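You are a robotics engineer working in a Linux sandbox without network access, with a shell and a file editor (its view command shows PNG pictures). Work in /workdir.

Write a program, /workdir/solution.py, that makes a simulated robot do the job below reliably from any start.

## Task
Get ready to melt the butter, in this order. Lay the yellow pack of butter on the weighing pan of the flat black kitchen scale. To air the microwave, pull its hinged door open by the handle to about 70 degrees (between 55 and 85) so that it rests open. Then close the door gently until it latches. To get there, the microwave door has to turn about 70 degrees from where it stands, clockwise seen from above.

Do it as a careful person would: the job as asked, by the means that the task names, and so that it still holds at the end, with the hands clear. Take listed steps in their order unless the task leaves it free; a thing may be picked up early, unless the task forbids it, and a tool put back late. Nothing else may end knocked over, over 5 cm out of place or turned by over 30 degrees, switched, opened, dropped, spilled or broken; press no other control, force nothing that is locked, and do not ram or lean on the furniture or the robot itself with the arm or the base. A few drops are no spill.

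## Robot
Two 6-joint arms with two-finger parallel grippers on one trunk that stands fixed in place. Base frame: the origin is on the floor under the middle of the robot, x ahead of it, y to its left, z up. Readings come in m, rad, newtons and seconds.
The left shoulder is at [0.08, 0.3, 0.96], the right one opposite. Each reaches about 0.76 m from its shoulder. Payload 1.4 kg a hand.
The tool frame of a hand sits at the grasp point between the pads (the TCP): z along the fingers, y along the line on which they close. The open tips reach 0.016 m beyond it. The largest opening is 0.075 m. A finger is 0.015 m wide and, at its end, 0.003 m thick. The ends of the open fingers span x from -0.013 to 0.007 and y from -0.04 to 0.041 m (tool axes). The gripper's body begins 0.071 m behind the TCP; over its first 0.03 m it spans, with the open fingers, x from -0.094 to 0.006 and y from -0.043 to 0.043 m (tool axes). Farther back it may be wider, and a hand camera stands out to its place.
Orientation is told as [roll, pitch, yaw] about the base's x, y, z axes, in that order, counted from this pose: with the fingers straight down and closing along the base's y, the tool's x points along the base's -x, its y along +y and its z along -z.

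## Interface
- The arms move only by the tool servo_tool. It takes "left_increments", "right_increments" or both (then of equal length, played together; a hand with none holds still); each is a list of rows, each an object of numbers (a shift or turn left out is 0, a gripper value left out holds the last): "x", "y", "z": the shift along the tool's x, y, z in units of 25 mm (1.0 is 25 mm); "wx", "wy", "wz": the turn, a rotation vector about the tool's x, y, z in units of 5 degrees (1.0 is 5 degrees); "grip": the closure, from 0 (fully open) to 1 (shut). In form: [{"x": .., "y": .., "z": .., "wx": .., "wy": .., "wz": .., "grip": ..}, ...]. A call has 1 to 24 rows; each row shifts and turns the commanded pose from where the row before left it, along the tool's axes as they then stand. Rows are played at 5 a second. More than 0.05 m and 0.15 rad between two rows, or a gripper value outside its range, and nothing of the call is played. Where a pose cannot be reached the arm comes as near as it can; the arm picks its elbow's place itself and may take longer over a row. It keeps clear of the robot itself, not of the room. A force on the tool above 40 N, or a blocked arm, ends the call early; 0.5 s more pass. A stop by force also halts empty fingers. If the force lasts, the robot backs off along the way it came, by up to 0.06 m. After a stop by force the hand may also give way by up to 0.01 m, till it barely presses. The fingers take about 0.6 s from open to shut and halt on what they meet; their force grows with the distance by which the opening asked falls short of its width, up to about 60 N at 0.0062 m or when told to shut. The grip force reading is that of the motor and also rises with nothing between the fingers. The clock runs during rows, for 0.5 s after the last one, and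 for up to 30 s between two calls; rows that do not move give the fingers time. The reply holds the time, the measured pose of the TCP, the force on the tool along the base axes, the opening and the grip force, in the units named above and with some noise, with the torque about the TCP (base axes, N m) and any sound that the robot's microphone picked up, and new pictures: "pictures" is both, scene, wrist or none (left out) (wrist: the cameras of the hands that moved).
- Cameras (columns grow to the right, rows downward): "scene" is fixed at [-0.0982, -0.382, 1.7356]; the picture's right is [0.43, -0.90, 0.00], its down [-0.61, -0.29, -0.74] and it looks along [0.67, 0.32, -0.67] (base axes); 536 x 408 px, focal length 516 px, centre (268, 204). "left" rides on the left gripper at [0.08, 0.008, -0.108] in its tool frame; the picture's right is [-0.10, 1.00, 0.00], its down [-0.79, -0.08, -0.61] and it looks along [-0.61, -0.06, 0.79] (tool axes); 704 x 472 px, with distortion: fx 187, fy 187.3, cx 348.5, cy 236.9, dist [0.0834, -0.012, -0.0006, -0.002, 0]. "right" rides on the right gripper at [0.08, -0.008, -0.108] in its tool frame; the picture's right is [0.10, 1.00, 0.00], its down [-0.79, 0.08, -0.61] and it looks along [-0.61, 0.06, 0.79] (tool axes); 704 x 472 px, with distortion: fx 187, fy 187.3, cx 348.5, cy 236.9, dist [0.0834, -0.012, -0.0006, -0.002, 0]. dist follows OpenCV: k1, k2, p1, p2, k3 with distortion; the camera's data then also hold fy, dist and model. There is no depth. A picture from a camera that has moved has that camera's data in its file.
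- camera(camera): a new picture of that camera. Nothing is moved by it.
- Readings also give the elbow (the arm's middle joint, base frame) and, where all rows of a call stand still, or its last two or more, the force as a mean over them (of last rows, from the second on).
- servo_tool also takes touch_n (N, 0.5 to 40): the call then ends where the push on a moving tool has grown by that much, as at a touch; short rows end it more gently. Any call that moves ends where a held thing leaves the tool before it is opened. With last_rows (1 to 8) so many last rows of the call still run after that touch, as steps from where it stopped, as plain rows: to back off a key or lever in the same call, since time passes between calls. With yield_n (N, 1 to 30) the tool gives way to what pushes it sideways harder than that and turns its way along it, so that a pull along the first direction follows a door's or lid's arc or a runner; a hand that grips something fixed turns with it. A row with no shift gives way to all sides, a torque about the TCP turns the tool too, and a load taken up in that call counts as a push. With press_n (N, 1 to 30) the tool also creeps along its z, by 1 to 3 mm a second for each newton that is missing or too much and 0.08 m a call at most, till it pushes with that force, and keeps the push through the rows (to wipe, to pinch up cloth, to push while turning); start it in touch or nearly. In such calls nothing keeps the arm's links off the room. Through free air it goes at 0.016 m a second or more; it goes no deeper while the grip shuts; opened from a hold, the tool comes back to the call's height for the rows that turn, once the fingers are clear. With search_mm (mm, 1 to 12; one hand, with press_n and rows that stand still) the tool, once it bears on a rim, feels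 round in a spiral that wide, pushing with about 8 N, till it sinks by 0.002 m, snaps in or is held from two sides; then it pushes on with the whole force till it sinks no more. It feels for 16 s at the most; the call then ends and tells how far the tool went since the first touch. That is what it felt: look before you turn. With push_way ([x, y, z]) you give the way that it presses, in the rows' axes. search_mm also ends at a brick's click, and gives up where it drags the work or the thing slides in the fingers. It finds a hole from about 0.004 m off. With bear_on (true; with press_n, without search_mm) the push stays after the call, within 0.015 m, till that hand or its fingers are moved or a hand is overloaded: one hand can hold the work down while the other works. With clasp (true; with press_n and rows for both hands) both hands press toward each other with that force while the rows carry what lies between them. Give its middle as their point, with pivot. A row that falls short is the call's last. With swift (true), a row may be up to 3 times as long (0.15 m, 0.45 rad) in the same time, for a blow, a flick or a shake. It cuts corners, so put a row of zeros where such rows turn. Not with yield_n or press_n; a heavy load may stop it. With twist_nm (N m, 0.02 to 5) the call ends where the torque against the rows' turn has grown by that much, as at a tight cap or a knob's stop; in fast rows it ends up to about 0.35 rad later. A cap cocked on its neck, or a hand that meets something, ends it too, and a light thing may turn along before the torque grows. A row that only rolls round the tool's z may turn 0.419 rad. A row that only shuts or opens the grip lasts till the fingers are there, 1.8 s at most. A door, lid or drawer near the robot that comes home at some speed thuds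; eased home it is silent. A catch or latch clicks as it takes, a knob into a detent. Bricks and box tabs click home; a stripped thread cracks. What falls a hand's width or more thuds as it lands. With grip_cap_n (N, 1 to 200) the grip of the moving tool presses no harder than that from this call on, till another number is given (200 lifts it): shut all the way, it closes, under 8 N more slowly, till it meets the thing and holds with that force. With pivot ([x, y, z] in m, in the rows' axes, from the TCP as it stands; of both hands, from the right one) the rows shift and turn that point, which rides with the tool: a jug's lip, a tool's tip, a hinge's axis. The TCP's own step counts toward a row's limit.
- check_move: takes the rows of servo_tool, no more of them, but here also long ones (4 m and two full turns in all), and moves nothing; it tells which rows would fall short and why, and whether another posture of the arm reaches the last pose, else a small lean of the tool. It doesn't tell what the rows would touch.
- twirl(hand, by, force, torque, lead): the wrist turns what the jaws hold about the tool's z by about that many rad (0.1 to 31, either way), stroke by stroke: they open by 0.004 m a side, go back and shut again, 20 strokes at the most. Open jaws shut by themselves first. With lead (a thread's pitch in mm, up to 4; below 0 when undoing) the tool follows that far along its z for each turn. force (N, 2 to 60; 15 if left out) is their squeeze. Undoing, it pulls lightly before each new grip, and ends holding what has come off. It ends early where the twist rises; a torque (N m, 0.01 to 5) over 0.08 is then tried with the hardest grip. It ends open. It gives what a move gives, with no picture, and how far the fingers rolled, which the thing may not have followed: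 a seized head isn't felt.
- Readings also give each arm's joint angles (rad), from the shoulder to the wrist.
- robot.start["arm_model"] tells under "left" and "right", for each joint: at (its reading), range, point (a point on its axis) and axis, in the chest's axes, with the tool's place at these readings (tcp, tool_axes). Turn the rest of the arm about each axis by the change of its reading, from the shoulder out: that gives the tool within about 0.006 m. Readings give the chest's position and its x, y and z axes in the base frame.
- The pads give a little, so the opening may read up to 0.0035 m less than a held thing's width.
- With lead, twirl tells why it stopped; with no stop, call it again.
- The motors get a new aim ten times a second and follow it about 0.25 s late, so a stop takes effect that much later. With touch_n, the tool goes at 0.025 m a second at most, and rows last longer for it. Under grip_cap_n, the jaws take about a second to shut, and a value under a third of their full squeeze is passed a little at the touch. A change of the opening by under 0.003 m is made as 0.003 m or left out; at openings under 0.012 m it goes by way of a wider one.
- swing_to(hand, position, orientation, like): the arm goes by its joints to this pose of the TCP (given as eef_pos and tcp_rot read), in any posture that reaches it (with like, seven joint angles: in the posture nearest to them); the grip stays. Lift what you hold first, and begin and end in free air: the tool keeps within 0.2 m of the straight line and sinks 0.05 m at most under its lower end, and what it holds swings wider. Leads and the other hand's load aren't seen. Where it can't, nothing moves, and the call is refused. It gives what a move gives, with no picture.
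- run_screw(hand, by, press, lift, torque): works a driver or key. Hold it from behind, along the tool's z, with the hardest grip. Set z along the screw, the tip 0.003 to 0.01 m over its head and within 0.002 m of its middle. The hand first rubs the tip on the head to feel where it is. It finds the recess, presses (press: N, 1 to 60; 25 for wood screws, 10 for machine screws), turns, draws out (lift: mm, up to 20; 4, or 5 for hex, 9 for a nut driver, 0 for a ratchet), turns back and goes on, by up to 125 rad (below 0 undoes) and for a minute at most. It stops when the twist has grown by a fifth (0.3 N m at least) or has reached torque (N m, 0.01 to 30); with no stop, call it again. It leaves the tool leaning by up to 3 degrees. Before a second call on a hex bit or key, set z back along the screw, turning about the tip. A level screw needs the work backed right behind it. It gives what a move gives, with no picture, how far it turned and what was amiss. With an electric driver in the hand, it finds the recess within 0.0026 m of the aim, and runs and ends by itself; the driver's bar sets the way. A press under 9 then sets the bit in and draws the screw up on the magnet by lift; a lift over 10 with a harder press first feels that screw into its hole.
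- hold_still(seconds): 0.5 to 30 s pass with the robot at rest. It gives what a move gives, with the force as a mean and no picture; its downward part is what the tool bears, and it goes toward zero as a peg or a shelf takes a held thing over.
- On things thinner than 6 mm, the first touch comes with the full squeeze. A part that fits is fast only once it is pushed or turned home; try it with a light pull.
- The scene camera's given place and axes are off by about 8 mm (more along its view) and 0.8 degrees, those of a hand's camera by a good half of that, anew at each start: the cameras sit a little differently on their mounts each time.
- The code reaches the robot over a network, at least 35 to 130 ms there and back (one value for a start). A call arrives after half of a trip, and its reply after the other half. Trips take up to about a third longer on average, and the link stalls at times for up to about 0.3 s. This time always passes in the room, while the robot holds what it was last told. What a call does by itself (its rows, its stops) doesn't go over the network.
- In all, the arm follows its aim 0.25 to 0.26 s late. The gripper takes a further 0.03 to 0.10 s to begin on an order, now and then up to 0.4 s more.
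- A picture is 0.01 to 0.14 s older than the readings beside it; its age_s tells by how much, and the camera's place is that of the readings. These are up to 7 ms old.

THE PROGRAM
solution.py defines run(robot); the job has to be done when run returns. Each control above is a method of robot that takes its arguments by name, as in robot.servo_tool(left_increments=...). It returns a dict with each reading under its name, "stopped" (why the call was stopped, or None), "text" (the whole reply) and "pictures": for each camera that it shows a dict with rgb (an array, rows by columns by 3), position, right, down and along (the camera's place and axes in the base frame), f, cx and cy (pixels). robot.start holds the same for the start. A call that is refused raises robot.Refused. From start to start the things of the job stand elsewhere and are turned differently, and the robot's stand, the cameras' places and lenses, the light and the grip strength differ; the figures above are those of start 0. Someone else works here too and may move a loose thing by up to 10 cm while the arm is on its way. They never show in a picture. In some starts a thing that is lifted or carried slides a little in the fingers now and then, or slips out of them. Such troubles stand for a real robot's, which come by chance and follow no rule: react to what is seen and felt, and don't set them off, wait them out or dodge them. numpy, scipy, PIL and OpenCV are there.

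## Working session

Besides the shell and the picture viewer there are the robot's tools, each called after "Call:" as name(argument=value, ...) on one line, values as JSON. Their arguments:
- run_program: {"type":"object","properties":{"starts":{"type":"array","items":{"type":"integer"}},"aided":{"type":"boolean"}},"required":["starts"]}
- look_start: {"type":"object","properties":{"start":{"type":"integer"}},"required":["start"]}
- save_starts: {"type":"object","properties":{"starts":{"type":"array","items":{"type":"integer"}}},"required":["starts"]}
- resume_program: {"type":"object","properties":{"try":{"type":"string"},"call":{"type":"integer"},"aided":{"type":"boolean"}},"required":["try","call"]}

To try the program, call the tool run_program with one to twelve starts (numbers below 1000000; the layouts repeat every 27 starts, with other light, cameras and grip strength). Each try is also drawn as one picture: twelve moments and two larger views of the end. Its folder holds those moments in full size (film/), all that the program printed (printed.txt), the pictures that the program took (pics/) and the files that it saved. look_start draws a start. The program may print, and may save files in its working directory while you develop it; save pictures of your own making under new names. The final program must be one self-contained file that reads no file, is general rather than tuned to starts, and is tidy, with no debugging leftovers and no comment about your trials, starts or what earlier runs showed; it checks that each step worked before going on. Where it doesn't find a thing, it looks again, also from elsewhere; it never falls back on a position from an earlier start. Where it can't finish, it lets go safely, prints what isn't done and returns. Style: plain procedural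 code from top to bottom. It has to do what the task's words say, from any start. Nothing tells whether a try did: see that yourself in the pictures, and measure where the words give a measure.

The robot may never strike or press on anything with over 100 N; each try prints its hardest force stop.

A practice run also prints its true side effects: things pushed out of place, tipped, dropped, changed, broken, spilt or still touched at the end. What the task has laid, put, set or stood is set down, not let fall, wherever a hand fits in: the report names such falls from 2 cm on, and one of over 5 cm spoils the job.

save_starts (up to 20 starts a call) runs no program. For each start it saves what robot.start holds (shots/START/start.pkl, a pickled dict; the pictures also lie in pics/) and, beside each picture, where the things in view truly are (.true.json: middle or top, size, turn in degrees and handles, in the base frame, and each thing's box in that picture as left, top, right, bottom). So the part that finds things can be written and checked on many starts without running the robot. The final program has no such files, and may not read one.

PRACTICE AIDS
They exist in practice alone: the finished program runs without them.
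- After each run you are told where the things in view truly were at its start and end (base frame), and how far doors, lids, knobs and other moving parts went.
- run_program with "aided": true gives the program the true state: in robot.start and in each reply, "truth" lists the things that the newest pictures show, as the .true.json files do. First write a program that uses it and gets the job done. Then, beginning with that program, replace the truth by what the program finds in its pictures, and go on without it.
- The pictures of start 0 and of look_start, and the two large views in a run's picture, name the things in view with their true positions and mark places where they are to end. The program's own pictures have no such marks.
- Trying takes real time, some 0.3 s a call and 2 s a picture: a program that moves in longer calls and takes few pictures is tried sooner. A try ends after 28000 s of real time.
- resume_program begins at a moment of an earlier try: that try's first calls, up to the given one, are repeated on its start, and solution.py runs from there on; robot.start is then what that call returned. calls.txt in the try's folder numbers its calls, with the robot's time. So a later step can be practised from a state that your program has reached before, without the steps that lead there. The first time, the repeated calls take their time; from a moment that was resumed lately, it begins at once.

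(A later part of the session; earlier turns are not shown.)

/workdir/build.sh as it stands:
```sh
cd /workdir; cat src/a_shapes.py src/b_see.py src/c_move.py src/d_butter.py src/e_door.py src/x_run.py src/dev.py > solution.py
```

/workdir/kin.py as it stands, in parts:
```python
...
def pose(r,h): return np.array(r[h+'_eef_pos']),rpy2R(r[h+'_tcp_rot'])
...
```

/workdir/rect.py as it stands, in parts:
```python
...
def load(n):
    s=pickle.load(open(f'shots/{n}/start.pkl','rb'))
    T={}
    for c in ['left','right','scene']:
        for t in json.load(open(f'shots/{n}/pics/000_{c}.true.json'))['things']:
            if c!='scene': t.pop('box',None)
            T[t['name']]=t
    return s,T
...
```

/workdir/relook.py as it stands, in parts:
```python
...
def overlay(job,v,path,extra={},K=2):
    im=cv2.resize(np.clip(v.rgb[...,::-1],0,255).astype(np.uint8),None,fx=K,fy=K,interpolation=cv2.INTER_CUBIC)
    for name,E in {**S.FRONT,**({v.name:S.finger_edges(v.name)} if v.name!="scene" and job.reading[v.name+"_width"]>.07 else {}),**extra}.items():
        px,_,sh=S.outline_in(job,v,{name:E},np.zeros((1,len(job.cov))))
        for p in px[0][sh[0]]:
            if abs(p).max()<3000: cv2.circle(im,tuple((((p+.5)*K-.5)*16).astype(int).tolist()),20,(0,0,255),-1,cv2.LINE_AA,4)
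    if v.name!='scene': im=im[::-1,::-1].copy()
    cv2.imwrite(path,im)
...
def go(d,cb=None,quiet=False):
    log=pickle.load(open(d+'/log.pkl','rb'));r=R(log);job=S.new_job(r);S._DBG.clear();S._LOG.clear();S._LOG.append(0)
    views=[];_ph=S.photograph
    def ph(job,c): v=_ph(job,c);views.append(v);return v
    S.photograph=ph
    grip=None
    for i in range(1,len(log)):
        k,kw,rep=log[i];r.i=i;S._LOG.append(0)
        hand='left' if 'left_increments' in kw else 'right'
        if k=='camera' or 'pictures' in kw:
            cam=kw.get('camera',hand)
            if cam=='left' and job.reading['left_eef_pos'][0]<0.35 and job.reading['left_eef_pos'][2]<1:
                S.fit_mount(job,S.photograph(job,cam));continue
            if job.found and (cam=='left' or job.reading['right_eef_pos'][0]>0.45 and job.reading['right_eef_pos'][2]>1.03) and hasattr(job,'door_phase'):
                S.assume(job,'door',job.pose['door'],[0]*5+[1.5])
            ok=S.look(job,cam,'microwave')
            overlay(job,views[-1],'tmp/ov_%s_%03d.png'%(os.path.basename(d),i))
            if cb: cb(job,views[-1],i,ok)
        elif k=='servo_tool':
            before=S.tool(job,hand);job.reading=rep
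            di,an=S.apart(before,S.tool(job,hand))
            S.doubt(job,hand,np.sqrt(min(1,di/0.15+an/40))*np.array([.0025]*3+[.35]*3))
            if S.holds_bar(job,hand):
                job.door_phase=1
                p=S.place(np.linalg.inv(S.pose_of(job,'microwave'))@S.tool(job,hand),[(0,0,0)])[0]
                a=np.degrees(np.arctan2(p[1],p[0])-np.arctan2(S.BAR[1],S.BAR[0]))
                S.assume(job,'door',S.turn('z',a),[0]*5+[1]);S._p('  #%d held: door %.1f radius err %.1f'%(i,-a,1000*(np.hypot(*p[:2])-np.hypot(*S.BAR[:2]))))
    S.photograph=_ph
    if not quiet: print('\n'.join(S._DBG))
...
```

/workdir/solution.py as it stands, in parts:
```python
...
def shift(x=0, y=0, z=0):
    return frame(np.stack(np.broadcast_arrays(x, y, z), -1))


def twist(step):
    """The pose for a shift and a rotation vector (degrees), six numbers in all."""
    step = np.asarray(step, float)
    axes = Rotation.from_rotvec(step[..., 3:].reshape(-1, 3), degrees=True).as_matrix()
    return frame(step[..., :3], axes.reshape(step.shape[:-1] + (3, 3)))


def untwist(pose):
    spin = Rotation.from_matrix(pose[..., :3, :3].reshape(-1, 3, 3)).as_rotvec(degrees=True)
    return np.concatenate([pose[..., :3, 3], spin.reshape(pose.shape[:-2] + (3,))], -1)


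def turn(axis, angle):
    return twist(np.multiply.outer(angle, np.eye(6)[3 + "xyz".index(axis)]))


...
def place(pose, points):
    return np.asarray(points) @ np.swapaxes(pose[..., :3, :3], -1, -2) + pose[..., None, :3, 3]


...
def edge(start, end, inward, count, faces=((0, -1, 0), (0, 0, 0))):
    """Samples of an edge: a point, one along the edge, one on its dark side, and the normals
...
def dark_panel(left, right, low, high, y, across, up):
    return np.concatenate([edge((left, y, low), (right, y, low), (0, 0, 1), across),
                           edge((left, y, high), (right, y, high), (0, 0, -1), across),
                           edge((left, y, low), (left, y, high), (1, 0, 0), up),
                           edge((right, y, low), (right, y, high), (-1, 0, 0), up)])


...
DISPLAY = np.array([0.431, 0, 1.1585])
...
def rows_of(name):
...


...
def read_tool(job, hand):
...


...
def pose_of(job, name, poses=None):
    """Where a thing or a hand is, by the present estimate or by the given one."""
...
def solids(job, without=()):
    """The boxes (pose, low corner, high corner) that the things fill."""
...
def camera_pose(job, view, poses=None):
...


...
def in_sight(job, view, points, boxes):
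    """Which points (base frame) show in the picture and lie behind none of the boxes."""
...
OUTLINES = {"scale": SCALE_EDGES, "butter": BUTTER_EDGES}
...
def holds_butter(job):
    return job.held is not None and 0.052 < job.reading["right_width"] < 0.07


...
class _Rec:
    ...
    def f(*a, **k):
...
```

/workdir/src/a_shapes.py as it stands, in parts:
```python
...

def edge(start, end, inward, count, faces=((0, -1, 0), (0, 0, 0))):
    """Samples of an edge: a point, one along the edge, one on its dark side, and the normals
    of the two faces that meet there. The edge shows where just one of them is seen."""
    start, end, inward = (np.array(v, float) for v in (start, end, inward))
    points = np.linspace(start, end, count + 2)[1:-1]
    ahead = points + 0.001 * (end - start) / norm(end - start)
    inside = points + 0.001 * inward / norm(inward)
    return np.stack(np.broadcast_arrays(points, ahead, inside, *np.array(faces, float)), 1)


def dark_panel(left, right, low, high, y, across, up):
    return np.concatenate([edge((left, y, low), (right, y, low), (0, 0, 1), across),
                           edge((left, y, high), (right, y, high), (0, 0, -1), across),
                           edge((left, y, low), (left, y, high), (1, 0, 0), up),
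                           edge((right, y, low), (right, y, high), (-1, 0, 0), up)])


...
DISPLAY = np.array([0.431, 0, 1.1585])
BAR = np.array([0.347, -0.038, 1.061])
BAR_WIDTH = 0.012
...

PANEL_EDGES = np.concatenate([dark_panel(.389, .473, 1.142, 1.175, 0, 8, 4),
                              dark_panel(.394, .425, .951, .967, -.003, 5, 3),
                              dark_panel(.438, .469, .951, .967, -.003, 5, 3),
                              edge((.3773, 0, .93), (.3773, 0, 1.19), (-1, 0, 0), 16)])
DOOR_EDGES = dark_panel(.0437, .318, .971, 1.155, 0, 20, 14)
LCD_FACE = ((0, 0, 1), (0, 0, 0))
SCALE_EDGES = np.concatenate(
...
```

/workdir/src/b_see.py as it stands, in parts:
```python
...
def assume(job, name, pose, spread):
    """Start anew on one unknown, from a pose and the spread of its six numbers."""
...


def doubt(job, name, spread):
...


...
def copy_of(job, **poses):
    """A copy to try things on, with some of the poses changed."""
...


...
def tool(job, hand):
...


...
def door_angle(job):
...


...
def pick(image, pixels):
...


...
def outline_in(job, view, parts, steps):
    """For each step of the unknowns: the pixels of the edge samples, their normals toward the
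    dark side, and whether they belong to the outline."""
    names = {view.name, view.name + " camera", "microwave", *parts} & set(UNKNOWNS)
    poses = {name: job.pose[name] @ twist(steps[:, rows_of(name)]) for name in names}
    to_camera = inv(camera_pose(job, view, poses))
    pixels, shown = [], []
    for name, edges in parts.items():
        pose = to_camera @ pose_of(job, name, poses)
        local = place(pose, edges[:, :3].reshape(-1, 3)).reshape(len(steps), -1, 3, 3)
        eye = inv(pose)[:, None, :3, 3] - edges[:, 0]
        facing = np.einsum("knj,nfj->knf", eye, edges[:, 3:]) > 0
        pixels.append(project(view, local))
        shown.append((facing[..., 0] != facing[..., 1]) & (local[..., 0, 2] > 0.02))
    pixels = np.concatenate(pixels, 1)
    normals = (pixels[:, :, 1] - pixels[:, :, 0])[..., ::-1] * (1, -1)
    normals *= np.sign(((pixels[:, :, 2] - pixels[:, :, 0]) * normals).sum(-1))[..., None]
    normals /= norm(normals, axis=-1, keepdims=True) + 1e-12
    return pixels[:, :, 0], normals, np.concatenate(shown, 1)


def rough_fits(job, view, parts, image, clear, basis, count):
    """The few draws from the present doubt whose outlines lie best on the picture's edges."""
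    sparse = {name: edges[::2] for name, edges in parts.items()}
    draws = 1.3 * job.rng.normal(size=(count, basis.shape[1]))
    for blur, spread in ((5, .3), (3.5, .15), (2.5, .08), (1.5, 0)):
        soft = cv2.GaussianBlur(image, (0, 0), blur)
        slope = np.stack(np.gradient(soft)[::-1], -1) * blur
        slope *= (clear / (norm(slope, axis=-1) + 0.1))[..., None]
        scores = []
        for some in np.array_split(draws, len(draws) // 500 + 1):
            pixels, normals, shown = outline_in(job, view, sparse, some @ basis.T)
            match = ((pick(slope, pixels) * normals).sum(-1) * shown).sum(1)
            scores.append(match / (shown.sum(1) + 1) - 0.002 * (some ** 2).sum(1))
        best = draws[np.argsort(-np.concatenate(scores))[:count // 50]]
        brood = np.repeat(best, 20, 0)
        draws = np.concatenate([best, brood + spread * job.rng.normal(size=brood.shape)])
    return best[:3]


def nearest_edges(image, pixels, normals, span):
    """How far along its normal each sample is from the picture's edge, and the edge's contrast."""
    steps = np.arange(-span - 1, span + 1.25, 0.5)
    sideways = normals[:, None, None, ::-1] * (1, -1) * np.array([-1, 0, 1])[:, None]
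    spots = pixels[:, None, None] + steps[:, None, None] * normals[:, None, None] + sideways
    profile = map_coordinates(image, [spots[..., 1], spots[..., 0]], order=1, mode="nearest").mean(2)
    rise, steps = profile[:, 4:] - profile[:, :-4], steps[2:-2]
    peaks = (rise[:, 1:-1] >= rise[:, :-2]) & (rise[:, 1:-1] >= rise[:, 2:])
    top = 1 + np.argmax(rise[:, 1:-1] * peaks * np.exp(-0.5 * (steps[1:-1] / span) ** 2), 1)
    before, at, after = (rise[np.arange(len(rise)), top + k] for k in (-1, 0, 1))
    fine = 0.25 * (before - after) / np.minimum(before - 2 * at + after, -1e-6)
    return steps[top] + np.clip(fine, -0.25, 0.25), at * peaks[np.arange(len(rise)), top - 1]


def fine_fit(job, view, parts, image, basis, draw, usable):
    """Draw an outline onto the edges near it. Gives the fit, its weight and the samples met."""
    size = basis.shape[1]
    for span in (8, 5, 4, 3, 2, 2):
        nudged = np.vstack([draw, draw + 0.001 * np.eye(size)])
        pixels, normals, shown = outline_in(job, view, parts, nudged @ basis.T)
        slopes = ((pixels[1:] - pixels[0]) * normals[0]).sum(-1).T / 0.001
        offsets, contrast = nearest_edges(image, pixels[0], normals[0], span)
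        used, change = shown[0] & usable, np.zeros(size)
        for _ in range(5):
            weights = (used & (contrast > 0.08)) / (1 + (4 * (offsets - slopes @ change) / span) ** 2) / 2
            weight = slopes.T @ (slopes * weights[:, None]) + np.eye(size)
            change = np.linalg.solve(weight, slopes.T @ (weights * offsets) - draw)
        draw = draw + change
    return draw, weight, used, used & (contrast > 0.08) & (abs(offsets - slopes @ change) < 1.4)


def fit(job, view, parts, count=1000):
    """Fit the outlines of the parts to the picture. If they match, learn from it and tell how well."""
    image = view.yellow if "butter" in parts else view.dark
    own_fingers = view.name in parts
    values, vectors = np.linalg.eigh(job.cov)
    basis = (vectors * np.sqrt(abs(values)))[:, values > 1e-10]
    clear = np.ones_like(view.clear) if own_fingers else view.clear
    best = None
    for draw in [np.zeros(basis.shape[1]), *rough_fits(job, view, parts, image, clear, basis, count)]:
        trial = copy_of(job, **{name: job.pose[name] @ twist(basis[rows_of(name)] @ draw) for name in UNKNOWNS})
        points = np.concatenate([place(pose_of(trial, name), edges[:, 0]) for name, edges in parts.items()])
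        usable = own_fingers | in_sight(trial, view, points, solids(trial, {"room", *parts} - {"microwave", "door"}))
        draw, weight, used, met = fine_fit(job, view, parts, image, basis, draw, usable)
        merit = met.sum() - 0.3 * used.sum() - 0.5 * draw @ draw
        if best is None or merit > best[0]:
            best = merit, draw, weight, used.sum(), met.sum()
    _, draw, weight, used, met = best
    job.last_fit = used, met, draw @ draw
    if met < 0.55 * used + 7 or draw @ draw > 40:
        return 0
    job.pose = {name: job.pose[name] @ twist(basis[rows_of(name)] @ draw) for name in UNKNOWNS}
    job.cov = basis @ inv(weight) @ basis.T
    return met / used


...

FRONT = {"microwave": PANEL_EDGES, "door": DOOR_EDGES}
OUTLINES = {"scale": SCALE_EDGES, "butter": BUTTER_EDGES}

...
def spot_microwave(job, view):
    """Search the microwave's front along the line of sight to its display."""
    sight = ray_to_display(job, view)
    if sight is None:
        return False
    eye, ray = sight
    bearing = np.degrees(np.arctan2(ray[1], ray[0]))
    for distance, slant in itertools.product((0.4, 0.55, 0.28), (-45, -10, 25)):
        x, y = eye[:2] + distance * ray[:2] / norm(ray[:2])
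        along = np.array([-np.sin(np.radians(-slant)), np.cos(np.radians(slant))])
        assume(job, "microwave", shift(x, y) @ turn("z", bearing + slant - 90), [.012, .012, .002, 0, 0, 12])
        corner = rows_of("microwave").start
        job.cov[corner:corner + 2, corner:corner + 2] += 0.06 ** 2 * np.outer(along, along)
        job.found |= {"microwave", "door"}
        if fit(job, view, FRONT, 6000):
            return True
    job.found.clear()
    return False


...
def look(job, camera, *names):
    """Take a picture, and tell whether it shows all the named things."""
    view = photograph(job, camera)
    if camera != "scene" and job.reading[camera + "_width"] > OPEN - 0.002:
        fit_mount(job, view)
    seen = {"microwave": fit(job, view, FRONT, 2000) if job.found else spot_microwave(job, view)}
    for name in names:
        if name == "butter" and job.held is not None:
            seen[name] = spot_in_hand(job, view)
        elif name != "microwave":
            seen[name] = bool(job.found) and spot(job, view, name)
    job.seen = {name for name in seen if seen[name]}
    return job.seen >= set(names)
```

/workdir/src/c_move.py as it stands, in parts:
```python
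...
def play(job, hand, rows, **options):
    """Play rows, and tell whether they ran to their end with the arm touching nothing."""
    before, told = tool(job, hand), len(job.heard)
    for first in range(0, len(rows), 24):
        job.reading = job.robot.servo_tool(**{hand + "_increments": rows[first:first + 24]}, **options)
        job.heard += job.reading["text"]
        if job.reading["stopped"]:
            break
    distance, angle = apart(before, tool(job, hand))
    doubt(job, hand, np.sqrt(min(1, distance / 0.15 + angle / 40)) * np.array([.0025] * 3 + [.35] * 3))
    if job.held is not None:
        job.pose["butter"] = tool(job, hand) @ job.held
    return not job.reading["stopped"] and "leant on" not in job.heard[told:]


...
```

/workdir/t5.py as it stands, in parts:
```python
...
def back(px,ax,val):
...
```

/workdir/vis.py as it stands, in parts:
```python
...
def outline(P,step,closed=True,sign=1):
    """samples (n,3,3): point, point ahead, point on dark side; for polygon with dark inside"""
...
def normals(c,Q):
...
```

View /workdir/runs/010_start14/film.png

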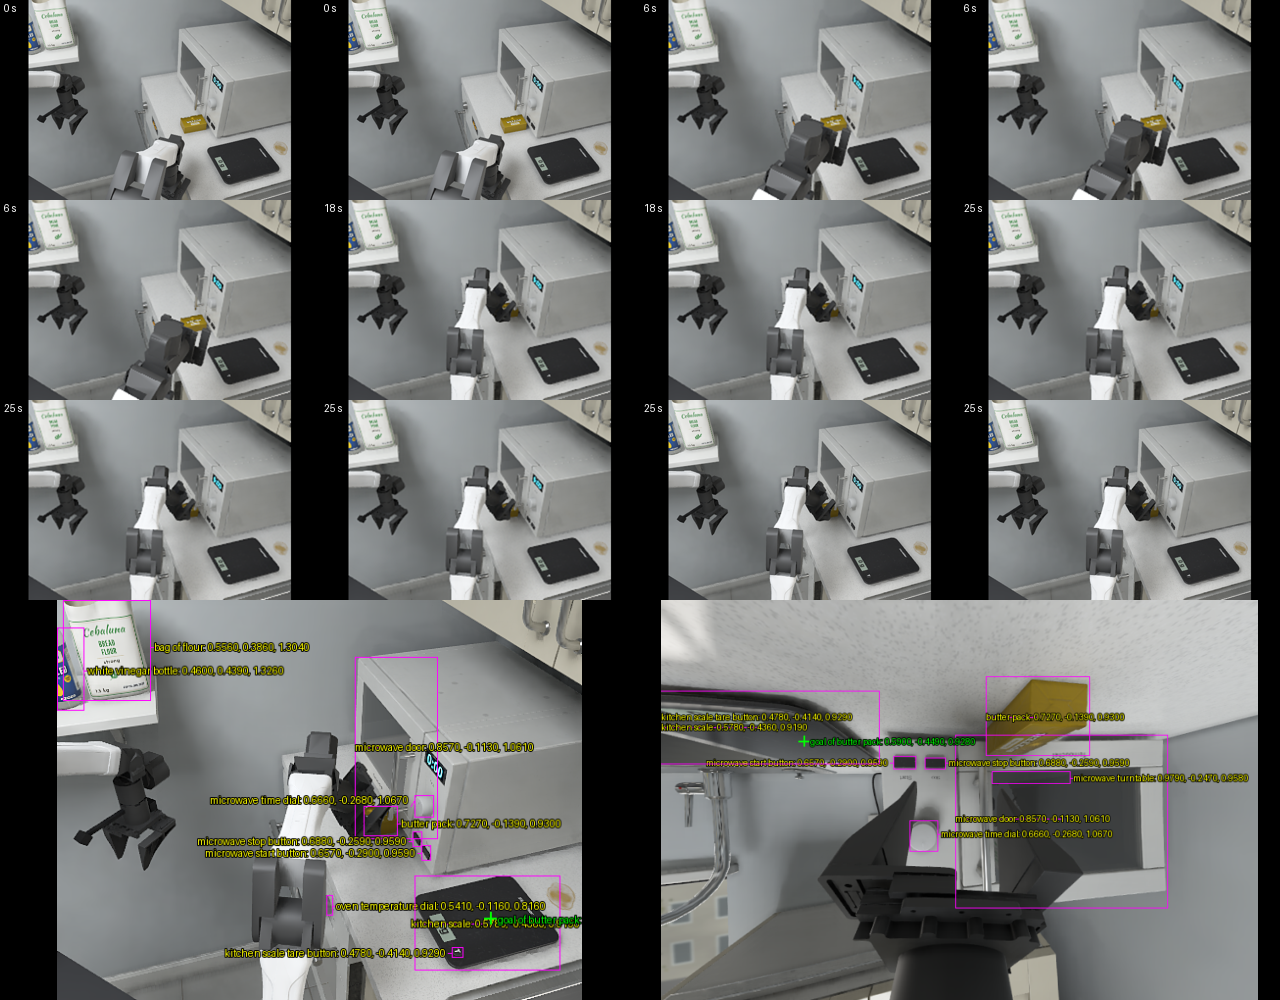

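```bash
cd /workdir; python - <<'E'
s=open('src/a_shapes.py').read()
s=s.replace('''    """Samples of an edge: a point, one along the edge, one on its dark side, and the normals
    of the two faces that meet there. The edge shows where just one of them is seen."""''','''    """Samples of an edge: a point, one along the edge, one on its dark side (the point itself
    if either side may be the darker), and the normals of the two faces that meet there.
    The edge shows where just one of them is seen."""''')
s=s.replace('''    inside = points + 0.001 * inward / norm(inward)
''','''    inside = points + 0.001 * np.sign(inward)
''')
open('src/a_shapes.py','w').write(s)
s=open('src/b_see.py').read()
s=s.replace('''    """For each step of the unknowns: the pixels of the edge samples, their normals toward the
    dark side, and whether they belong to the outline."""''','''    """For each step of the unknowns: the pixels of the edge samples, their normals, the sign of
    their dark side along these (0 for either), and whether they belong to the outline."""''')
s=s.replace('''    normals *= np.sign(((pixels[:, :, 2] - pixels[:, :, 0]) * normals).sum(-1))[..., None]
    normals /= norm(normals, axis=-1, keepdims=True) + 1e-12
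    return pixels[:, :, 0], normals, np.concatenate(shown, 1)
''','''    normals /= norm(normals, axis=-1, keepdims=True) + 1e-12
    sides = np.sign(((pixels[:, :, 2] - pixels[:, :, 0]) * normals).sum(-1).round(6))
    return pixels[:, :, 0], normals, sides, np.concatenate(shown, 1)


def toward(sides, rise):
    return np.where(sides == 0, abs(rise), sides * rise)
''')
s=s.replace('''            pixels, normals, shown = outline_in(job, view, sparse, some @ basis.T)
            match = ((pick(slope, pixels) * normals).sum(-1) * shown).sum(1)''','''            pixels, normals, sides, shown = outline_in(job, view, sparse, some @ basis.T)
            match = (toward(sides, (pick(slope, pixels) * normals).sum(-1)) * shown).sum(1)''')
s=s.replace('def nearest_edges(image, pixels, normals, span):','def nearest_edges(image, pixels, normals, sides, span):')
s=s.replace('rise, steps = profile[:, 4:] - profile[:, :-4], steps[2:-2]','rise, steps = toward(sides[:, None], profile[:, 4:] - profile[:, :-4]), steps[2:-2]')
s=s.replace('pixels, normals, shown = outline_in(job, view, parts, nudged @ basis.T)','pixels, normals, sides, shown = outline_in(job, view, parts, nudged @ basis.T)')
s=s.replace('nearest_edges(image, pixels[0], normals[0], span)','nearest_edges(image, pixels[0], normals[0], sides[0], span)')
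open('src/b_see.py','w').write(s)
E
sed -i 's/px,_,sh=S.outline_in/px,_,_,sh=S.outline_in/' replay.py relook.py; sh build.sh
python - <<'E'
import pickle
log=pickle.load(open('/workdir/runs/010_start0/log.pkl','rb'))
for t in log[5][2]['truth']: print({k:v for k,v in t.items() if k!='box'})
E
cat > t24.py <<'E'
import relook,solution as S,numpy as np,cv2,pickle,sys
keep=[]
for run in sys.argv[1:]:
    log=pickle.load(open(run+'/log.pkl','rb'))
    def cb(job,v,i,ok):
        j=S.copy_of(job);j.cov=job.cov.copy();j.robot=None;j.reading={k:x for k,x in job.reading.items() if k!='pictures'}
        keep.append((run,i,j,v,log[i][2]['truth']))
    relook.go(run,cb,quiet=True)
pickle.dump(keep,open('tmp/truthviews.pkl','wb'));print(len(keep))
E
python t24.py runs/010_start*
```

```text
{'name': 'butter pack', 'centre': [0.636, -0.18, 0.93], 'size': [0.1, 0.062, 0.04], 'yaw': -143.0, 'tilt': 0, 'foot_top_z': [0.91, 0.95]}
{'name': 'kitchen scale pan', 'top': [0.553, -0.431, 0.928], 'size': [0.146, 0.14], 'yaw': -135.0}
{'name': 'microwave door', 'centre': [0.822, -0.148, 1.061], 'handles': [[0.672, -0.225, 1.061]], 'moves': 'turns', 'axis': [0.0, 0.0, -1.0], 'pivot': [0.944, -0.006, 1.055], 'now': 0.0, 'shut_open': [0.0, 100.0]}
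{'name': 'kitchen scale tare button', 'centre': [0.441, -0.397, 0.929], 'handles': [[0.441, -0.397, 0.931]], 'moves': 'slides', 'axis': [0.0, 0.0, -1.0], 'now': -0.0, 'shut_open': [0.0, 0.002]}
{'name': 'kitchen scale', 'centre': [0.54, -0.419, 0.919], 'size': [0.17, 0.22, 0.018], 'yaw': -135.0, 'tilt': 0, 'foot_top_z': [0.91, 0.928]}
{'name': 'microwave time dial', 'centre': [0.631, -0.303, 1.067], 'handles': [[0.629, -0.302, 1.067]], 'moves': 'turns', 'axis': [0.71, -0.71, 0.0], 'pivot': [0.639, -0.311, 1.067], 'now': -0.0, 'shut_open': [0.0, 330.0]}
{'name': 'microwave start button', 'centre': [0.622, -0.325, 0.959], 'handles': [[0.62, -0.324, 0.959]], 'moves': 'slides', 'axis': [0.71, -0.71, 0.0], 'now': -0.0, 'shut_open': [0.0, 0.002]}
{'name': 'microwave stop button', 'centre': [0.653, -0.294, 0.959], 'handles': [[0.652, -0.293, 0.959]], 'moves': 'slides', 'axis': [0.71, -0.71, 0.0], 'now': -0.0, 'shut_open': [0.0, 0.002]}
{'name': 'oven temperature dial', 'centre': [0.505, -0.152, 0.816], 'handles': [[0.504, -0.15, 0.816]], 'moves': 'turns', 'axis': [0.71, -0.71, 0.0], 'pivot': [0.513, -0.16, 0.816], 'now': -0.0, 'shut_open': [0.0, 260.0]}
{'name': 'white vinegar bottle', 'centre': [0.425, 0.404, 1.326], 'size': [0.066, 0.066, 0.233], 'yaw': -45.0, 'tilt': 0, 'foot_top_z': [1.21, 1.443]}
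70
```

```bash
cd /workdir; cat > t25.py <<'E'
"""bundle adjustment of the microwave's geometry against true poses"""
import solution as S,numpy as np,cv2,pickle,sys
from numpy.linalg import inv,norm
keep=pickle.load(open('tmp/truthviews.pkl','rb'))
G0=dict(dx0=.389,dx1=.473,dz0=1.142,dz1=1.175,dy=0,k0=.394,k1=.425,k2=.438,k3=.469,kz0=.951,kz1=.967,ky=-.003,seam=.3773,seamy=0,
 wx0=.0437,wx1=.318,wz0=.971,wz1=1.155,wy=0,xe=.374,yf=0.001,yb=.026,zb=.925,zt=1.197,r=.0062,bx=.3472,by=-.0388,yl=0)
SIG={k:.003 for k in G0};SIG.update(bx=.0004,by=.0004)
E0=(0,0,0);END=((1,0,0),E0)
def geo(g):
    g=type('G',(),g)
    P={'display':S.dark_panel(g.dx0,g.dx1,g.dz0,g.dz1,g.dy,8,4),'keys':np.concatenate([S.dark_panel(g.k0,g.k1,g.kz0,g.kz1,g.ky,5,3),S.dark_panel(g.k2,g.k3,g.kz0,g.kz1,g.ky,5,3)]),
       'seam':S.edge((g.seam,g.seamy,.93),(g.seam,g.seamy,1.19),(-1,0,0),16)}
    bar=[]
    for a in np.radians(np.arange(0,360,30)):
        n=lambda a:(np.cos(a),np.sin(a),0)
        x,y=g.bx+g.r*np.cos(a),g.by+g.r*np.sin(a)
        bar.append(S.edge((x,y,.97),(x,y,1.153),E0,12,(n(a-np.pi/12),n(a+np.pi/12))))
    D={'window':S.dark_panel(g.wx0,g.wx1,g.wz0,g.wz1,g.wy,20,14),'front':S.edge((g.xe,g.yf,.925),(g.xe,g.yf,1.195),E0,20,END),'back':S.edge((g.xe,g.yb,.925),(g.xe,g.yb,1.195),E0,20,END),
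       'bottom':np.concatenate([S.edge((0,g.yl,g.zb),(.37,g.yl,g.zb),E0,14),S.edge((g.xe,0,g.zb),(g.xe,.026,g.zb),E0,3,END)]),'top':np.concatenate([S.edge((0,g.yl,g.zt),(.37,g.yl,g.zt),E0,14),S.edge((g.xe,0,g.zt),(g.xe,.026,g.zt),E0,3,END)]),'bar':np.concatenate(bar)}
    return P,D
V=[]
for run,i,j,v,T in keep:
    T={t['name']:t for t in T}
    if 'microwave door' not in T: continue
    d=T['microwave door'];M=S.shift(*d['pivot'][:2])@S.turn('z',-135)
    c=np.round((np.array(d['pivot'][:2])-(.909,-.042))/.03536)*.035355+(.9089,-.0419)
    C=M@inv(S.pose_of(j,'microwave'))@S.camera_pose(j,v)
    jj=S.copy_of(j,microwave=M@S.shift(S.DISPLAY[0]),door=S.turn('z',-d['now']));jj.found={'microwave','door'}
    if 'kitchen scale' in T: t=T['kitchen scale'];jj.pose['scale']=S.shift(*t['centre'][:2],.91)@S.turn('z',t['yaw']);jj.found.add('scale')
    if 'butter pack' in T:
        t=T['butter pack'];jj.pose['butter']=S.shift(*t['centre'][:2],t['centre'][2]-.02)@S.turn('z',t['yaw']);jj.found.add('butter')
    held=v.name=='right' and .05<j.reading['right_width']<.07
    if held: continue
    V.append(dict(run=run,i=i,j=jj,v=v,C=C,C0=C.copy(),angle=d['now']))
def setcam(w,C):
    j,v=w['j'],w['v']
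    if v.name=='scene': j.pose['scene']=inv(v.given)@C
    else: j.pose[v.name]=inv(S.read_tool(j,v.name))@C@inv(v.mount@j.pose[v.name+' camera'])
Z=np.zeros((1,54))
def parts_of(w,g):
    P,D=geo(g)
    if w['angle']<15: D={k:D[k] for k in D if k not in('front','back')}
    groups=[('microwave',k,e) for k,e in P.items()]+[('door',k,e) for k,e in D.items()]
    for n in('scale','butter'):
        if n in w['j'].found: groups.append((n,n,S.OUTLINES[n]))
    return groups
def pix(w,groups,steps=Z):
    o=[S.outline_in(w['j'],w['v'],{n:e},steps) for n,k,e in groups]
    return [np.concatenate([x[q] for x in o],1) for q in range(4)]
g=dict(G0);keys=list(G0)
for it,span in enumerate((6,4,3,3,2,2,2,2)):
    H=np.diag([1/SIG[k]**2 for k in keys]);b=H@np.array([G0[k]-g[k] for k in keys]);back=[];stats={}
    for w in V:
        setcam(w,w['C']);j,v=w['j'],w['v'];gr=parts_of(w,g)
        st=np.zeros((7,54));st[1:,S.rows_of('scene' if v.name=='scene' else v.name+' camera')]=np.diag([1e-4]*3+[.01]*3)
        p,n,sd,sh=pix(w,gr,st)
        lab=np.concatenate([[k]*len(e) for _,k,e in gr])
        us=np.concatenate([S.in_sight(j,v,S.place(S.pose_of(j,nm),e[:,0]),S.solids(j,{'room'}|({nm}-{'microwave','door'})|({'handle'} if k=='bar' else set()))) for nm,k,e in gr])&sh[0]
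        off,con=S.nearest_edges(v.dark,p[0],n[0],sd[0],span);o2,c2=S.nearest_edges(v.yellow,p[0],n[0],sd[0],span)
        off=np.where(lab=='butter',o2,off);con=np.where(lab=='butter',c2,con)
        A=((p[1:]-p[0])*n[0]).sum(-1).T/np.array([1e-4]*3+[.01]*3)
        B=np.zeros((len(off),len(keys)))
        if it>=2:
            for q,k in enumerate(keys): B[:,q]=((pix(w,parts_of(w,{**g,k:g[k]+1e-4}))[0][0]-p[0,])*n[0]).sum(-1)/1e-4
        W=(us&(con>.06))/(1+(3*off/span)**2)/.5
        pr=np.diag(1/np.array([.008]*3+[1.]*3)**2);r0=S.untwist(inv(w['C'])@w['C0'])
        AA=A.T@(A*W[:,None])+pr;AB=A.T@(B*W[:,None]);a=A.T@(W*off)+pr@r0
        H+=B.T@(B*W[:,None])-AB.T@inv(AA)@AB;b+=B.T@(W*off)-AB.T@inv(AA)@a;back.append((AA,AB,a))
        w['met']=us&(con>.08)&(abs(off)<1.4);w['us']=us;w['lab']=lab;w['p']=p[0]
        for k in set(lab): stats.setdefault((k,'0' if w['angle']<15 else '27' if w['angle']<45 else '65'),[]).append((w['met'][lab==k].sum(),us[lab==k].sum()))
    dg=np.linalg.solve(H,b)
    for k,x in zip(keys,dg): g[k]+=x
    for w,(AA,AB,a) in zip(V,back): w['C']=w['C']@S.twist(np.linalg.solve(AA,a-AB@dg))
sd=np.sqrt(np.diag(inv(H)))
print(' '.join('%s=%.4f(%+.1f±%.1f)'%(k,g[k],1000*(g[k]-G0[k]),1000*s) for k,s in zip(keys,sd)))
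print(' '.join('%s@%s %d/%d;'%(*k,*np.sum(x,0)) for k,x in sorted(stats.items())))
for w in V:
    setcam(w,w['C']);v=w['v']
    im=cv2.resize(np.clip(v.rgb[...,::-1],0,255).astype(np.uint8),None,fx=3,fy=3,interpolation=cv2.INTER_CUBIC)
    for p,m in zip(w['p'][w['us']],w['met'][w['us']]): cv2.circle(im,tuple((((p+.5)*3-.5)*16).astype(int).tolist()),26,(0,200,0) if m else (0,0,255),-1,cv2.LINE_AA,4)
    cv2.imwrite('tmp/ba_%s_%03d.png'%(w['run'][5:],w['i']),im[::-1,::-1])
    if w['run'].endswith(('14','18')) and v.name!='scene': print(w['run'][5:],w['i'],v.name,w['angle'],(S.untwist(w['j'].pose[v.name])*([1000]*3+[1]*3)).round(1),w['met'].sum(),w['us'].sum())
pickle.dump([(w['run'],w['i'],w['j'].pose) for w in V],open('tmp/ba_poses.pkl','wb'))
E
time python t25.py
```

```text
dx0=0.3895(+0.5±0.1) dx1=0.4725(-0.5±0.1) dz0=1.1425(+0.5±0.1) dz1=1.1759(+0.9±0.1) dy=-0.0000(-0.0±0.1) k0=0.3937(-0.3±0.1) k1=0.4244(-0.6±0.1) k2=0.4377(-0.3±0.1) k3=0.4685(-0.5±0.1) kz0=0.9512(+0.2±0.1) kz1=0.9670(-0.0±0.1) ky=-0.0014(+1.6±0.1) seam=0.3772(-0.1±0.1) seamy=0.0010(+1.0±0.1) wx0=0.0434(-0.3±0.4) wx1=0.3188(+0.8±0.1) wz0=0.9720(+1.0±0.1) wz1=1.1564(+1.4±0.2) wy=0.0001(+0.1±0.1) xe=0.3709(-3.1±0.1) yf=0.0008(-0.2±0.2) yb=0.0288(+2.8±0.2) zb=0.9243(-0.7±0.1) zt=1.1984(+1.4±0.2) r=0.0053(-0.9±0.0) bx=0.3460(-1.2±0.1) by=-0.0385(+0.3±0.1) yl=0.0011(+1.1±0.2)
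back@27 141/225; back@65 130/190; bar@0 436/520; bar@27 276/358; bar@65 260/317; bottom@0 233/241; bottom@27 143/162; bottom@65 163/179; butter@0 1108/1333; butter@27 399/478; butter@65 420/451; display@0 282/290; display@27 343/343; display@65 335/360; front@27 223/238; front@65 263/264; keys@0 613/643; keys@27 373/373; keys@65 429/461; scale@0 971/1107; scale@27 79/212; scale@65 104/179; seam@0 346/358; seam@27 211/226; seam@65 226/236; top@0 209/213; top@27 124/151; top@65 80/81; window@0 1273/1286; window@27 721/721; window@65 279/686;
010_start14 3 right 0.0 [ -8.2   0.9 -10.7  -1.3  -1.6   0.6] 224 225
010_start14 5 right 0.0 [ 0.5  2.3 -6.2 -1.1 -1.9  0.7] 167 168
010_start14 10 right 0.0 [ 0.4 -2.2 -3.3 -2.1  0.9  2. ] 224 246
010_start14 12 right 0.0 [ 1.5 -1.6 -4.2 -2.2  0.9  2. ] 225 254
010_start18 3 right 0.0 [12.   2.1  7.6  0.3  2.9  4.1] 231 240
010_start18 5 right 0.0 [7.1 3.5 6.6 0.1 2.2 3.8] 232 250
010_start18 8 right 0.0 [5.8 0.4 6.9 1.  2.5 2.6] 180 207
010_start18 11 right 0.0 [7.  3.1 6.  1.  2.5 2.5] 119 165
010_start18 32 right 0.0 [10.2  6.6  8.5  0.3  2.9  4.2] 150 160
010_start18 33 left 0.0 [-11.    3.2   1.3  -0.   -0.    0.4] 0 0
010_start18 36 right 0.0 [12.   5.3  8.7  0.1  1.2  1.2] 141 145
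010_start18 40 right 0.0 [12.2  7.7  5.2  0.1  1.7  1.5] 120 131
010_start18 49 right 27.1 [ 9.6  4.3  9.4  0.2 -0.1  0.5] 168 191
010_start18 52 left 27.1 [ -8.8  -6.6 -10.3  -0.1  -2.   -2.6] 246 293
010_start18 55 left 27.1 [ -8.3  -8.4 -10.3   0.   -2.   -2.5] 204 238
010_start18 65 left 62.4 [-10.8  -6.6  -8.4   0.1  -2.2  -1.7] 202 243
010_start18 67 left 62.4 [-10.8  -6.6  -8.4   0.1  -2.2  -1.7] 203 243
010_start18 69 left 62.4 [-10.9  -3.9  -8.9   0.   -2.3  -2. ] 156 203
010_start18 70 left 62.4 [-10.9  -3.9  -9.    0.   -2.2  -2. ] 157 203
010_start18 72 right 62.4 [-11.5   2.   11.9   0.2   4.4   1.1] 38 122
010_start18 73 left 62.4 [-11.   -3.8  -9.3  -0.   -2.2  -2. ] 156 201
real	2m12.195s
user	2m10.872s
sys	0m1.741s
```

```bash
cd /workdir; python - <<'E'
s=open('src/a_shapes.py').read()
s=s.replace('''def dark_panel(left, right, low, high, y, across, up):
    return np.concatenate([edge((left, y, low), (right, y, low), (0, 0, 1), across),
                           edge((left, y, high), (right, y, high), (0, 0, -1), across),
                           edge((left, y, low), (left, y, high), (1, 0, 0), up),
                           edge((right, y, low), (right, y, high), (-1, 0, 0), up)])
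''','''def dark_panel(left, right, low, high, y, across, up, seen_from=(0, -1, 0)):
    faces = (seen_from, EITHER)
    return np.concatenate([edge((left, y, low), (right, y, low), (0, 0, 1), across, faces),
                           edge((left, y, high), (right, y, high), (0, 0, -1), across, faces),
                           edge((left, y, low), (left, y, high), (1, 0, 0), up, faces),
                           edge((right, y, low), (right, y, high), (-1, 0, 0), up, faces)])


def bar_edges():
    """The handle's round bar, as a prism with eight faces."""
    corners = place(turn("z", np.arange(0, 360, 45)), [(1, 0, 0), (1, -.414, 0), (1, .414, 0)])
    return np.concatenate([edge(BAR + .0056 * out - (0, 0, .09), BAR + .0056 * out + (0, 0, .09), EITHER, 12, faces)
                           for out, *faces in corners])
''')
s=s.replace('''def edge(start, end, inward, count, faces=((0, -1, 0), (0, 0, 0))):''','''EITHER = (0, 0, 0)


def edge(start, end, inward, count, faces=((0, -1, 0), EITHER)):''')
s=s.replace("BAR = np.array([0.347, -0.038, 1.061])","BAR = np.array([0.3465, -0.0385, 1.061])")
a=s.index('PANEL_EDGES =');b=s.index('LCD_FACE =')
s=s[:a]+'''PANEL_EDGES = np.concatenate([dark_panel(.3895, .4725, 1.1425, 1.176, 0, 8, 4),
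                              dark_panel(.3937, .4244, .9512, .967, -.0014, 5, 3),
                              dark_panel(.4377, .4685, .9512, .967, -.0014, 5, 3),
                              edge((.3772, .001, .93), (.3772, .001, 1.19), (-1, 0, 0), 16)])
# Seen at a grazing angle, the window mirrors the room and has no dark outline.
WINDOW_EDGES = dark_panel(.0434, .3188, .972, 1.1564, 0, 20, 14, seen_from=(-.3, -1, 0))
DOOR_EDGES = np.concatenate([WINDOW_EDGES, bar_edges()]
                            + [edge((0, .001, z), (.371, .001, z), EITHER, 12) for z in (.9243, 1.1984)])
END_FACE = ((1, 0, 0), EITHER)
OPEN_DOOR_EDGES = np.concatenate(
    [DOOR_EDGES] + [edge((.371, y, .925), (.371, y, 1.198), EITHER, 20, END_FACE) for y in (.0008, .0288)]
    + [edge((.371, 0, z), (.371, .029, z), EITHER, 3, END_FACE) for z in (.9243, 1.1984)])
'''+s[b:]
open('src/a_shapes.py','w').write(s)
s=open('src/b_see.py').read()
s=s.replace('''FRONT = {"microwave": PANEL_EDGES, "door": DOOR_EDGES}
''','')
s=s.replace('fit(job, view, FRONT, 6000)','fit(job, view, {"microwave": PANEL_EDGES, "door": WINDOW_EDGES}, 6000)')
s=s.replace('''    seen = {"microwave": fit(job, view, FRONT, 2000) if job.found else spot_microwave(job, view)}''','''    front = {"microwave": PANEL_EDGES, "door": OPEN_DOOR_EDGES if door_angle(job) > 12 else DOOR_EDGES}
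    seen = {"microwave": fit(job, view, front, 2000) if job.found else spot_microwave(job, view)}''')
s=s.replace('solids(trial, {"room", *parts} - {"microwave", "door"})','solids(trial, {"room", *parts} - {"microwave", "door"})')
open('src/b_see.py','w').write(s)
s=open('src/c_move.py').read()
s=s.replace("np.array([.0025] * 3 + [.35] * 3)","np.array([.0035] * 3 + [.6, 1, .6])")
open('src/c_move.py','w').write(s)
E
sed -i 's/\*\*S.FRONT/**{"microwave":S.PANEL_EDGES,"door":S.OPEN_DOOR_EDGES}/' replay.py relook.py; sed -i 's/np.array(\[.0025\]\*3+\[.35\]\*3)/np.array([.0035]*3+[.6,1,.6])/' relook.py; sh build.sh
cat > t26.py <<'E'
"""relook with truth: error of the bar relative to the hand's camera, and the door angle"""
import relook,solution as S,numpy as np,pickle,sys
from numpy.linalg import inv
BA={(r,i):p for r,i,p in pickle.load(open('tmp/ba_poses.pkl','rb'))}
for run in sys.argv[1:]:
    log=pickle.load(open(run+'/log.pkl','rb'));out=[]
    def cb(job,v,i,ok):
        T=[t for t in log[i][2].get('truth',[]) if t['name']=='microwave door']
        s='%d%s %s %d/%d chi%.0f %.1f'%(i,v.name[0],'' if ok else 'NO',job.last_fit[1],job.last_fit[0],job.last_fit[2],S.door_angle(job))
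        if T: s+='(%.1f)'%T[0]['now']
        if (run,i) in BA and v.name!='scene':
            j=S.copy_of(job,**BA[run,i]);f=lambda j:S.place(inv(S.tool(j,v.name))@S.pose_of(j,'door'),[S.BAR])[0]
            s+=' bar'+str((1000*(f(job)-f(j))).round().astype(int))
        if S.door_angle(job)>45 and v.name=='left':
            r=[]
            for d in (-5,5):
                j=S.copy_of(job);j.cov=job.cov.copy();S.assume(j,'door',job.pose['door']@S.turn('z',d),[0]*5+[12]);S.doubt(j,'left',[.0035]*3+[.6,1,.6])
                o=S.fit(j,v,{"microwave":S.PANEL_EDGES,"door":S.OPEN_DOOR_EDGES},2000);r.append('%.1f'%S.door_angle(j) if o else 'no')
            s+=' '+'|'.join(r)
        out.append(s)
    relook.go(run,cb,quiet=True);print(run,'; '.join(out))
E
python t26.py runs/010_start0 runs/010_start14 runs/010_start18 runs/010_start22 > tmp/a.txt & python t26.py runs/009_start8 runs/009_start11 runs/009_start1 > tmp/b.txt; wait; cat tmp/a.txt tmp/b.txt
```

```text
runs/010_start0 3r  133/133 chi2 -0.0(0.0) bar[0 0 0]; 5r  55/55 chi1 -0.0(0.0) bar[0 0 1]; 8r  63/78 chi1 -0.0(0.0) bar[-2 -1  0]; 14r  48/51 chi2 -0.0(0.0) bar[0 0 0]; 24r  33/37 chi1 -0.0(0.0); 25s  129/160 chi3 -0.0(0.0); 29r NO 0/0 chi0 -0.0(0.0); 33r NO 13/13 chi0 -0.0(0.0) bar[0 0 2]; 37r  150/154 chi3 -0.0(0.0) bar[0 0 0]; 41r  127/130 chi2 -0.0(0.0) bar[ 1  0 -1]; 50r  188/203 chi1 27.1(27.1) bar[0 0 0]; 53l  180/203 chi1 27.2(27.1) bar[ 0  0 -1]; 58l  172/181 chi2 27.1(27.1) bar[0 0 0]; 69l  137/152 chi1 65.6(65.7) bar[ 0 -1  1] 65.7|65.7; 71l  134/152 chi0 65.7(65.7) bar[ 0 -1  1] 65.7|65.7; 73l  127/148 chi1 65.5(65.7) bar[0 0 1] 70.0|65.6; 77l  113/124 chi0 65.6(65.7) bar[0 0 1] 69.9|65.7; 87l  173/191 chi1 27.3(27.2) bar[0 0 0]; 91r  188/205 chi0 27.3(27.2) bar[0 0 0]; 94r  173/181 chi1 27.2(27.2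) bar[0 0 0]; 103r  147/149 chi1 -0.1(-0.0) bar[0 0 0]; 105r  57/58 chi0 0.0(-0.0) bar[0 0 1]
runs/010_start14 3r  120/120 chi2 -0.0(0.0) bar[-1  0  0]; 5r  60/61 chi1 -0.0(0.0) bar[-1  0  1]; 10r  111/118 chi11 -0.0(0.0) bar[-1  0  0]; 12r  115/120 chi2 -0.0(0.0) bar[0 0 0]
runs/010_start18 3r  131/131 chi8 -0.0(0.0) bar[ 0  0 -1]; 5r  113/113 chi1 -0.0(0.0) bar[0 0 0]; 8r  90/96 chi6 -0.0(0.0) bar[ 0  0 -1]; 11r  58/69 chi2 -0.0(0.0) bar[ 1  0 -1]; 19r  57/63 chi1 -0.0(0.0); 23r NO 3/3 chi0 -0.0(0.0); 26r NO 3/10 chi0 -0.0(0.0); 32r  46/56 chi4 -0.0(0.0) bar[-1  2  1]; 33l NO 0/0 chi0 -0.0(0.0) bar[-1  3  0]; 36r  136/139 chi16 -0.0(0.0) bar[0 0 0]; 40r  110/120 chi3 -0.0(0.0) bar[0 0 0]; 49r  175/192 chi4 27.2(27.1) bar[0 0 0]; 52l  198/215 chi13 27.1(27.1) bar[0 0 0]; 55l  175/183 chi0 27.1(27.1) bar[0 0 0]; 65l  150/160 chi1 62.4(62.4) bar[0 0 1] 62.4|62.4; 67l  148/158 chi0 62.4(62.4) bar[0 0 1] 62.5|62.4; 69l  124/132 chi2 62.3(62.4) bar[0 0 1] 62.4|62.4; 70l  125/133 chi0 62.3(62.4) bar[0 0 1] 62.4|62.4; 71s  98/107 chi3 62.2(62.4); 72r  77/115 chi22 62.3(62.4) bar[-10  -2  -6]; 73l  123/132 chi0 62.3(62.4) bar[0 0 1] 62.4|62.4
runs/010_start22 3r  116/118 chi7 -0.0(0.0) bar[ 0  0 -1]; 5r  38/41 chi0 -0.0(0.0) bar[ 4 -1 -5]; 8r  143/146 chi1 -0.0(0.0) bar[-1  0  2]; 11r  108/118 chi0 -0.0(0.0) bar[1 0 0]; 18r NO 46/93 chi0 -0.0(0.0); 19s  176/176 chi2 -0.0(0.0); 22r NO 3/3 chi0 -0.0(0.0); 27r NO 3/3 chi0 -0.0(0.0) bar[0 1 0]; 28l  24/24 chi2 -0.0(0.0) bar[-2 -1  0]; 31r  136/140 chi0 -0.0(0.0) bar[0 0 1]; 35r  100/108 chi2 -0.0(0.0) bar[0 0 0]; 45r  94/107 chi0 27.0(26.9) bar[1 0 1]; 48l  203/212 chi2 27.1(26.9) bar[0 0 0]; 52l  172/175 chi0 27.0(26.9) bar[0 0 0]; 62l  135/153 chi1 68.2(68.3) bar[ 0 -1  2] 68.2|68.3; 64l  133/153 chi0 68.2(68.3) bar[ 0 -1  1] 68.3|68.3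; 66l  141/162 chi0 68.3(68.3) bar[0 0 1] 68.3|72.7; 70l  133/140 chi1 68.2(68.3) bar[0 0 1] 68.2|68.1; 80l  189/209 chi1 27.8(27.8) bar[0 0 0]; 83r  90/100 chi0 28.1(27.8) bar[-1  0  2]; 87r  68/83 chi0 27.8(27.8) bar[1 0 0]; 96r  165/169 chi1 -0.0(-0.0) bar[0 0 0]; 99r  28/33 chi0 -0.0(-0.0) bar[ 3 -2 -4]
runs/009_start8 3r  132/132 chi2 -0.0; 5r  129/129 chi2 -0.0; 8r NO 40/63 chi2 -0.0; 15r  42/50 chi0 -0.0; 18r  121/122 chi1 -0.0; 21r  50/58 chi1 -0.0; 23r  30/33 chi0 -0.0; 32r  23/23 chi0 -0.0; 33s  58/61 chi2 -0.0; 37r NO 0/0 chi0 -0.0; 39r NO 0/0 chi0 -0.0; 44r NO 15/18 chi0 -0.0; 48r  153/157 chi0 -0.0; 53r  114/126 chi2 -0.0; 63r  179/207 chi0 27.5; 66l  158/188 chi9 27.5; 69l  163/182 chi1 27.5; 79l  127/152 chi2 61.0 61.0|61.0; 81l  125/151 chi0 61.0 61.0|60.9; 84l  126/136 chi1 60.8 60.8|60.8; 88l  103/107 chi1 60.8 65.1|60.7; 94l  126/137 chi0 60.7 60.7|60.7; 96l  126/137 chi0 60.7 60.7|60.7; 98l  120/134 chi0 60.7 60.7|60.6; 102l  97/101 chi0 60.7 65.0|60.6; 108l  121/134 chi0 60.7 60.7|60.7; 111l  135/163 chi5 60.9 60.9|60.9; 114l  115/131 chi1 60.6 65.0|60.7; 123l  91/144 chi1 59.6 53.1|53.1; 125l  94/112 chi6 60.4 57.1|57.0; 129l  77/112 chi1 61.3 66.3|52.8; 138l  185/215 chi3 26.8; 142r  183/209 chi0 26.9; 146r  166/185 chi1 26.9; 155r  149/154 chi1 -0.0; 158r  127/127 chi2 0.0
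runs/009_start11 3r  118/118 chi6 -0.0; 5r  32/34 chi0 -0.0; 8r  33/33 chi1 -0.0; 11r  19/19 chi0 -0.0; 18r NO 3/7 chi0 -0.0; 21r NO 3/3 chi0 -0.0; 25r NO 15/15 chi0 -0.0; 30r  25/29 chi0 -0.0; 31l NO 17/29 chi3 -0.0; 34r  121/122 chi1 -0.0; 38r  100/105 chi2 -0.0; 47r  104/114 chi1 26.0; 52l  177/197 chi5 26.1; 55l  163/168 chi0 26.0; 56l  164/170 chi0 26.0; 57s  184/197 chi6 26.1; 67l  112/138 chi5 67.6 67.3|67.3; 69l  111/139 chi0 67.4 67.2|67.2; 71l  122/157 chi2 67.4 71.6|71.6; 75l  145/151 chi5 67.5 72.6|79.2; 76l  141/150 chi0 67.7 72.7|72.7; 77s  111/172 chi4 68.2; 84l  139/153 chi1 68.1 68.3|71.9; 88l  174/179 chi1 68.3 68.4|68.3; 92l  149/152 chi1 68.3 72.7|63.7; 99l  165/171 chi0 67.6 72.1|67.6; 101l  168/179 chi0 67.6 67.7|67.7; 105l  120/128 chi1 67.5 67.6|67.6; 116l  180/203 chi3 29.2; 120r  76/84 chi0 29.3; 125r  65/80 chi0 28.9; 135r  161/164 chi0 -0.0; 139r  31/33 chi0 -0.0
runs/009_start1 3r  131/131 chi7 -0.0; 5r  90/90 chi1 -0.0; 7r  76/81 chi9 -0.0; 10r  54/57 chi1 -0.0; 17r  46/48 chi1 -0.0; 18s  175/176 chi3 -0.0; 21r NO 0/0 chi0 -0.0; 26r NO 7/11 chi1 -0.0; 27l NO 0/0 chi0 -0.0; 30r  159/163 chi4 -0.0; 34r  149/152 chi2 -0.0; 43r  190/197 chi2 26.7; 47l  180/205 chi1 26.8; 51l  178/182 chi1 26.8; 61l  138/154 chi0 62.5 62.5|62.5; 63l  136/153 chi0 62.4 62.5|62.4; 65l  144/157 chi0 62.5 62.4|62.4; 69l  125/133 chi1 62.4 62.5|62.5; 79l  179/196 chi0 26.7; 83r  201/216 chi0 26.4; 87r  186/195 chi1 26.5; 96r  156/158 chi1 0.0; 99r  81/81 chi5 0.1
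```

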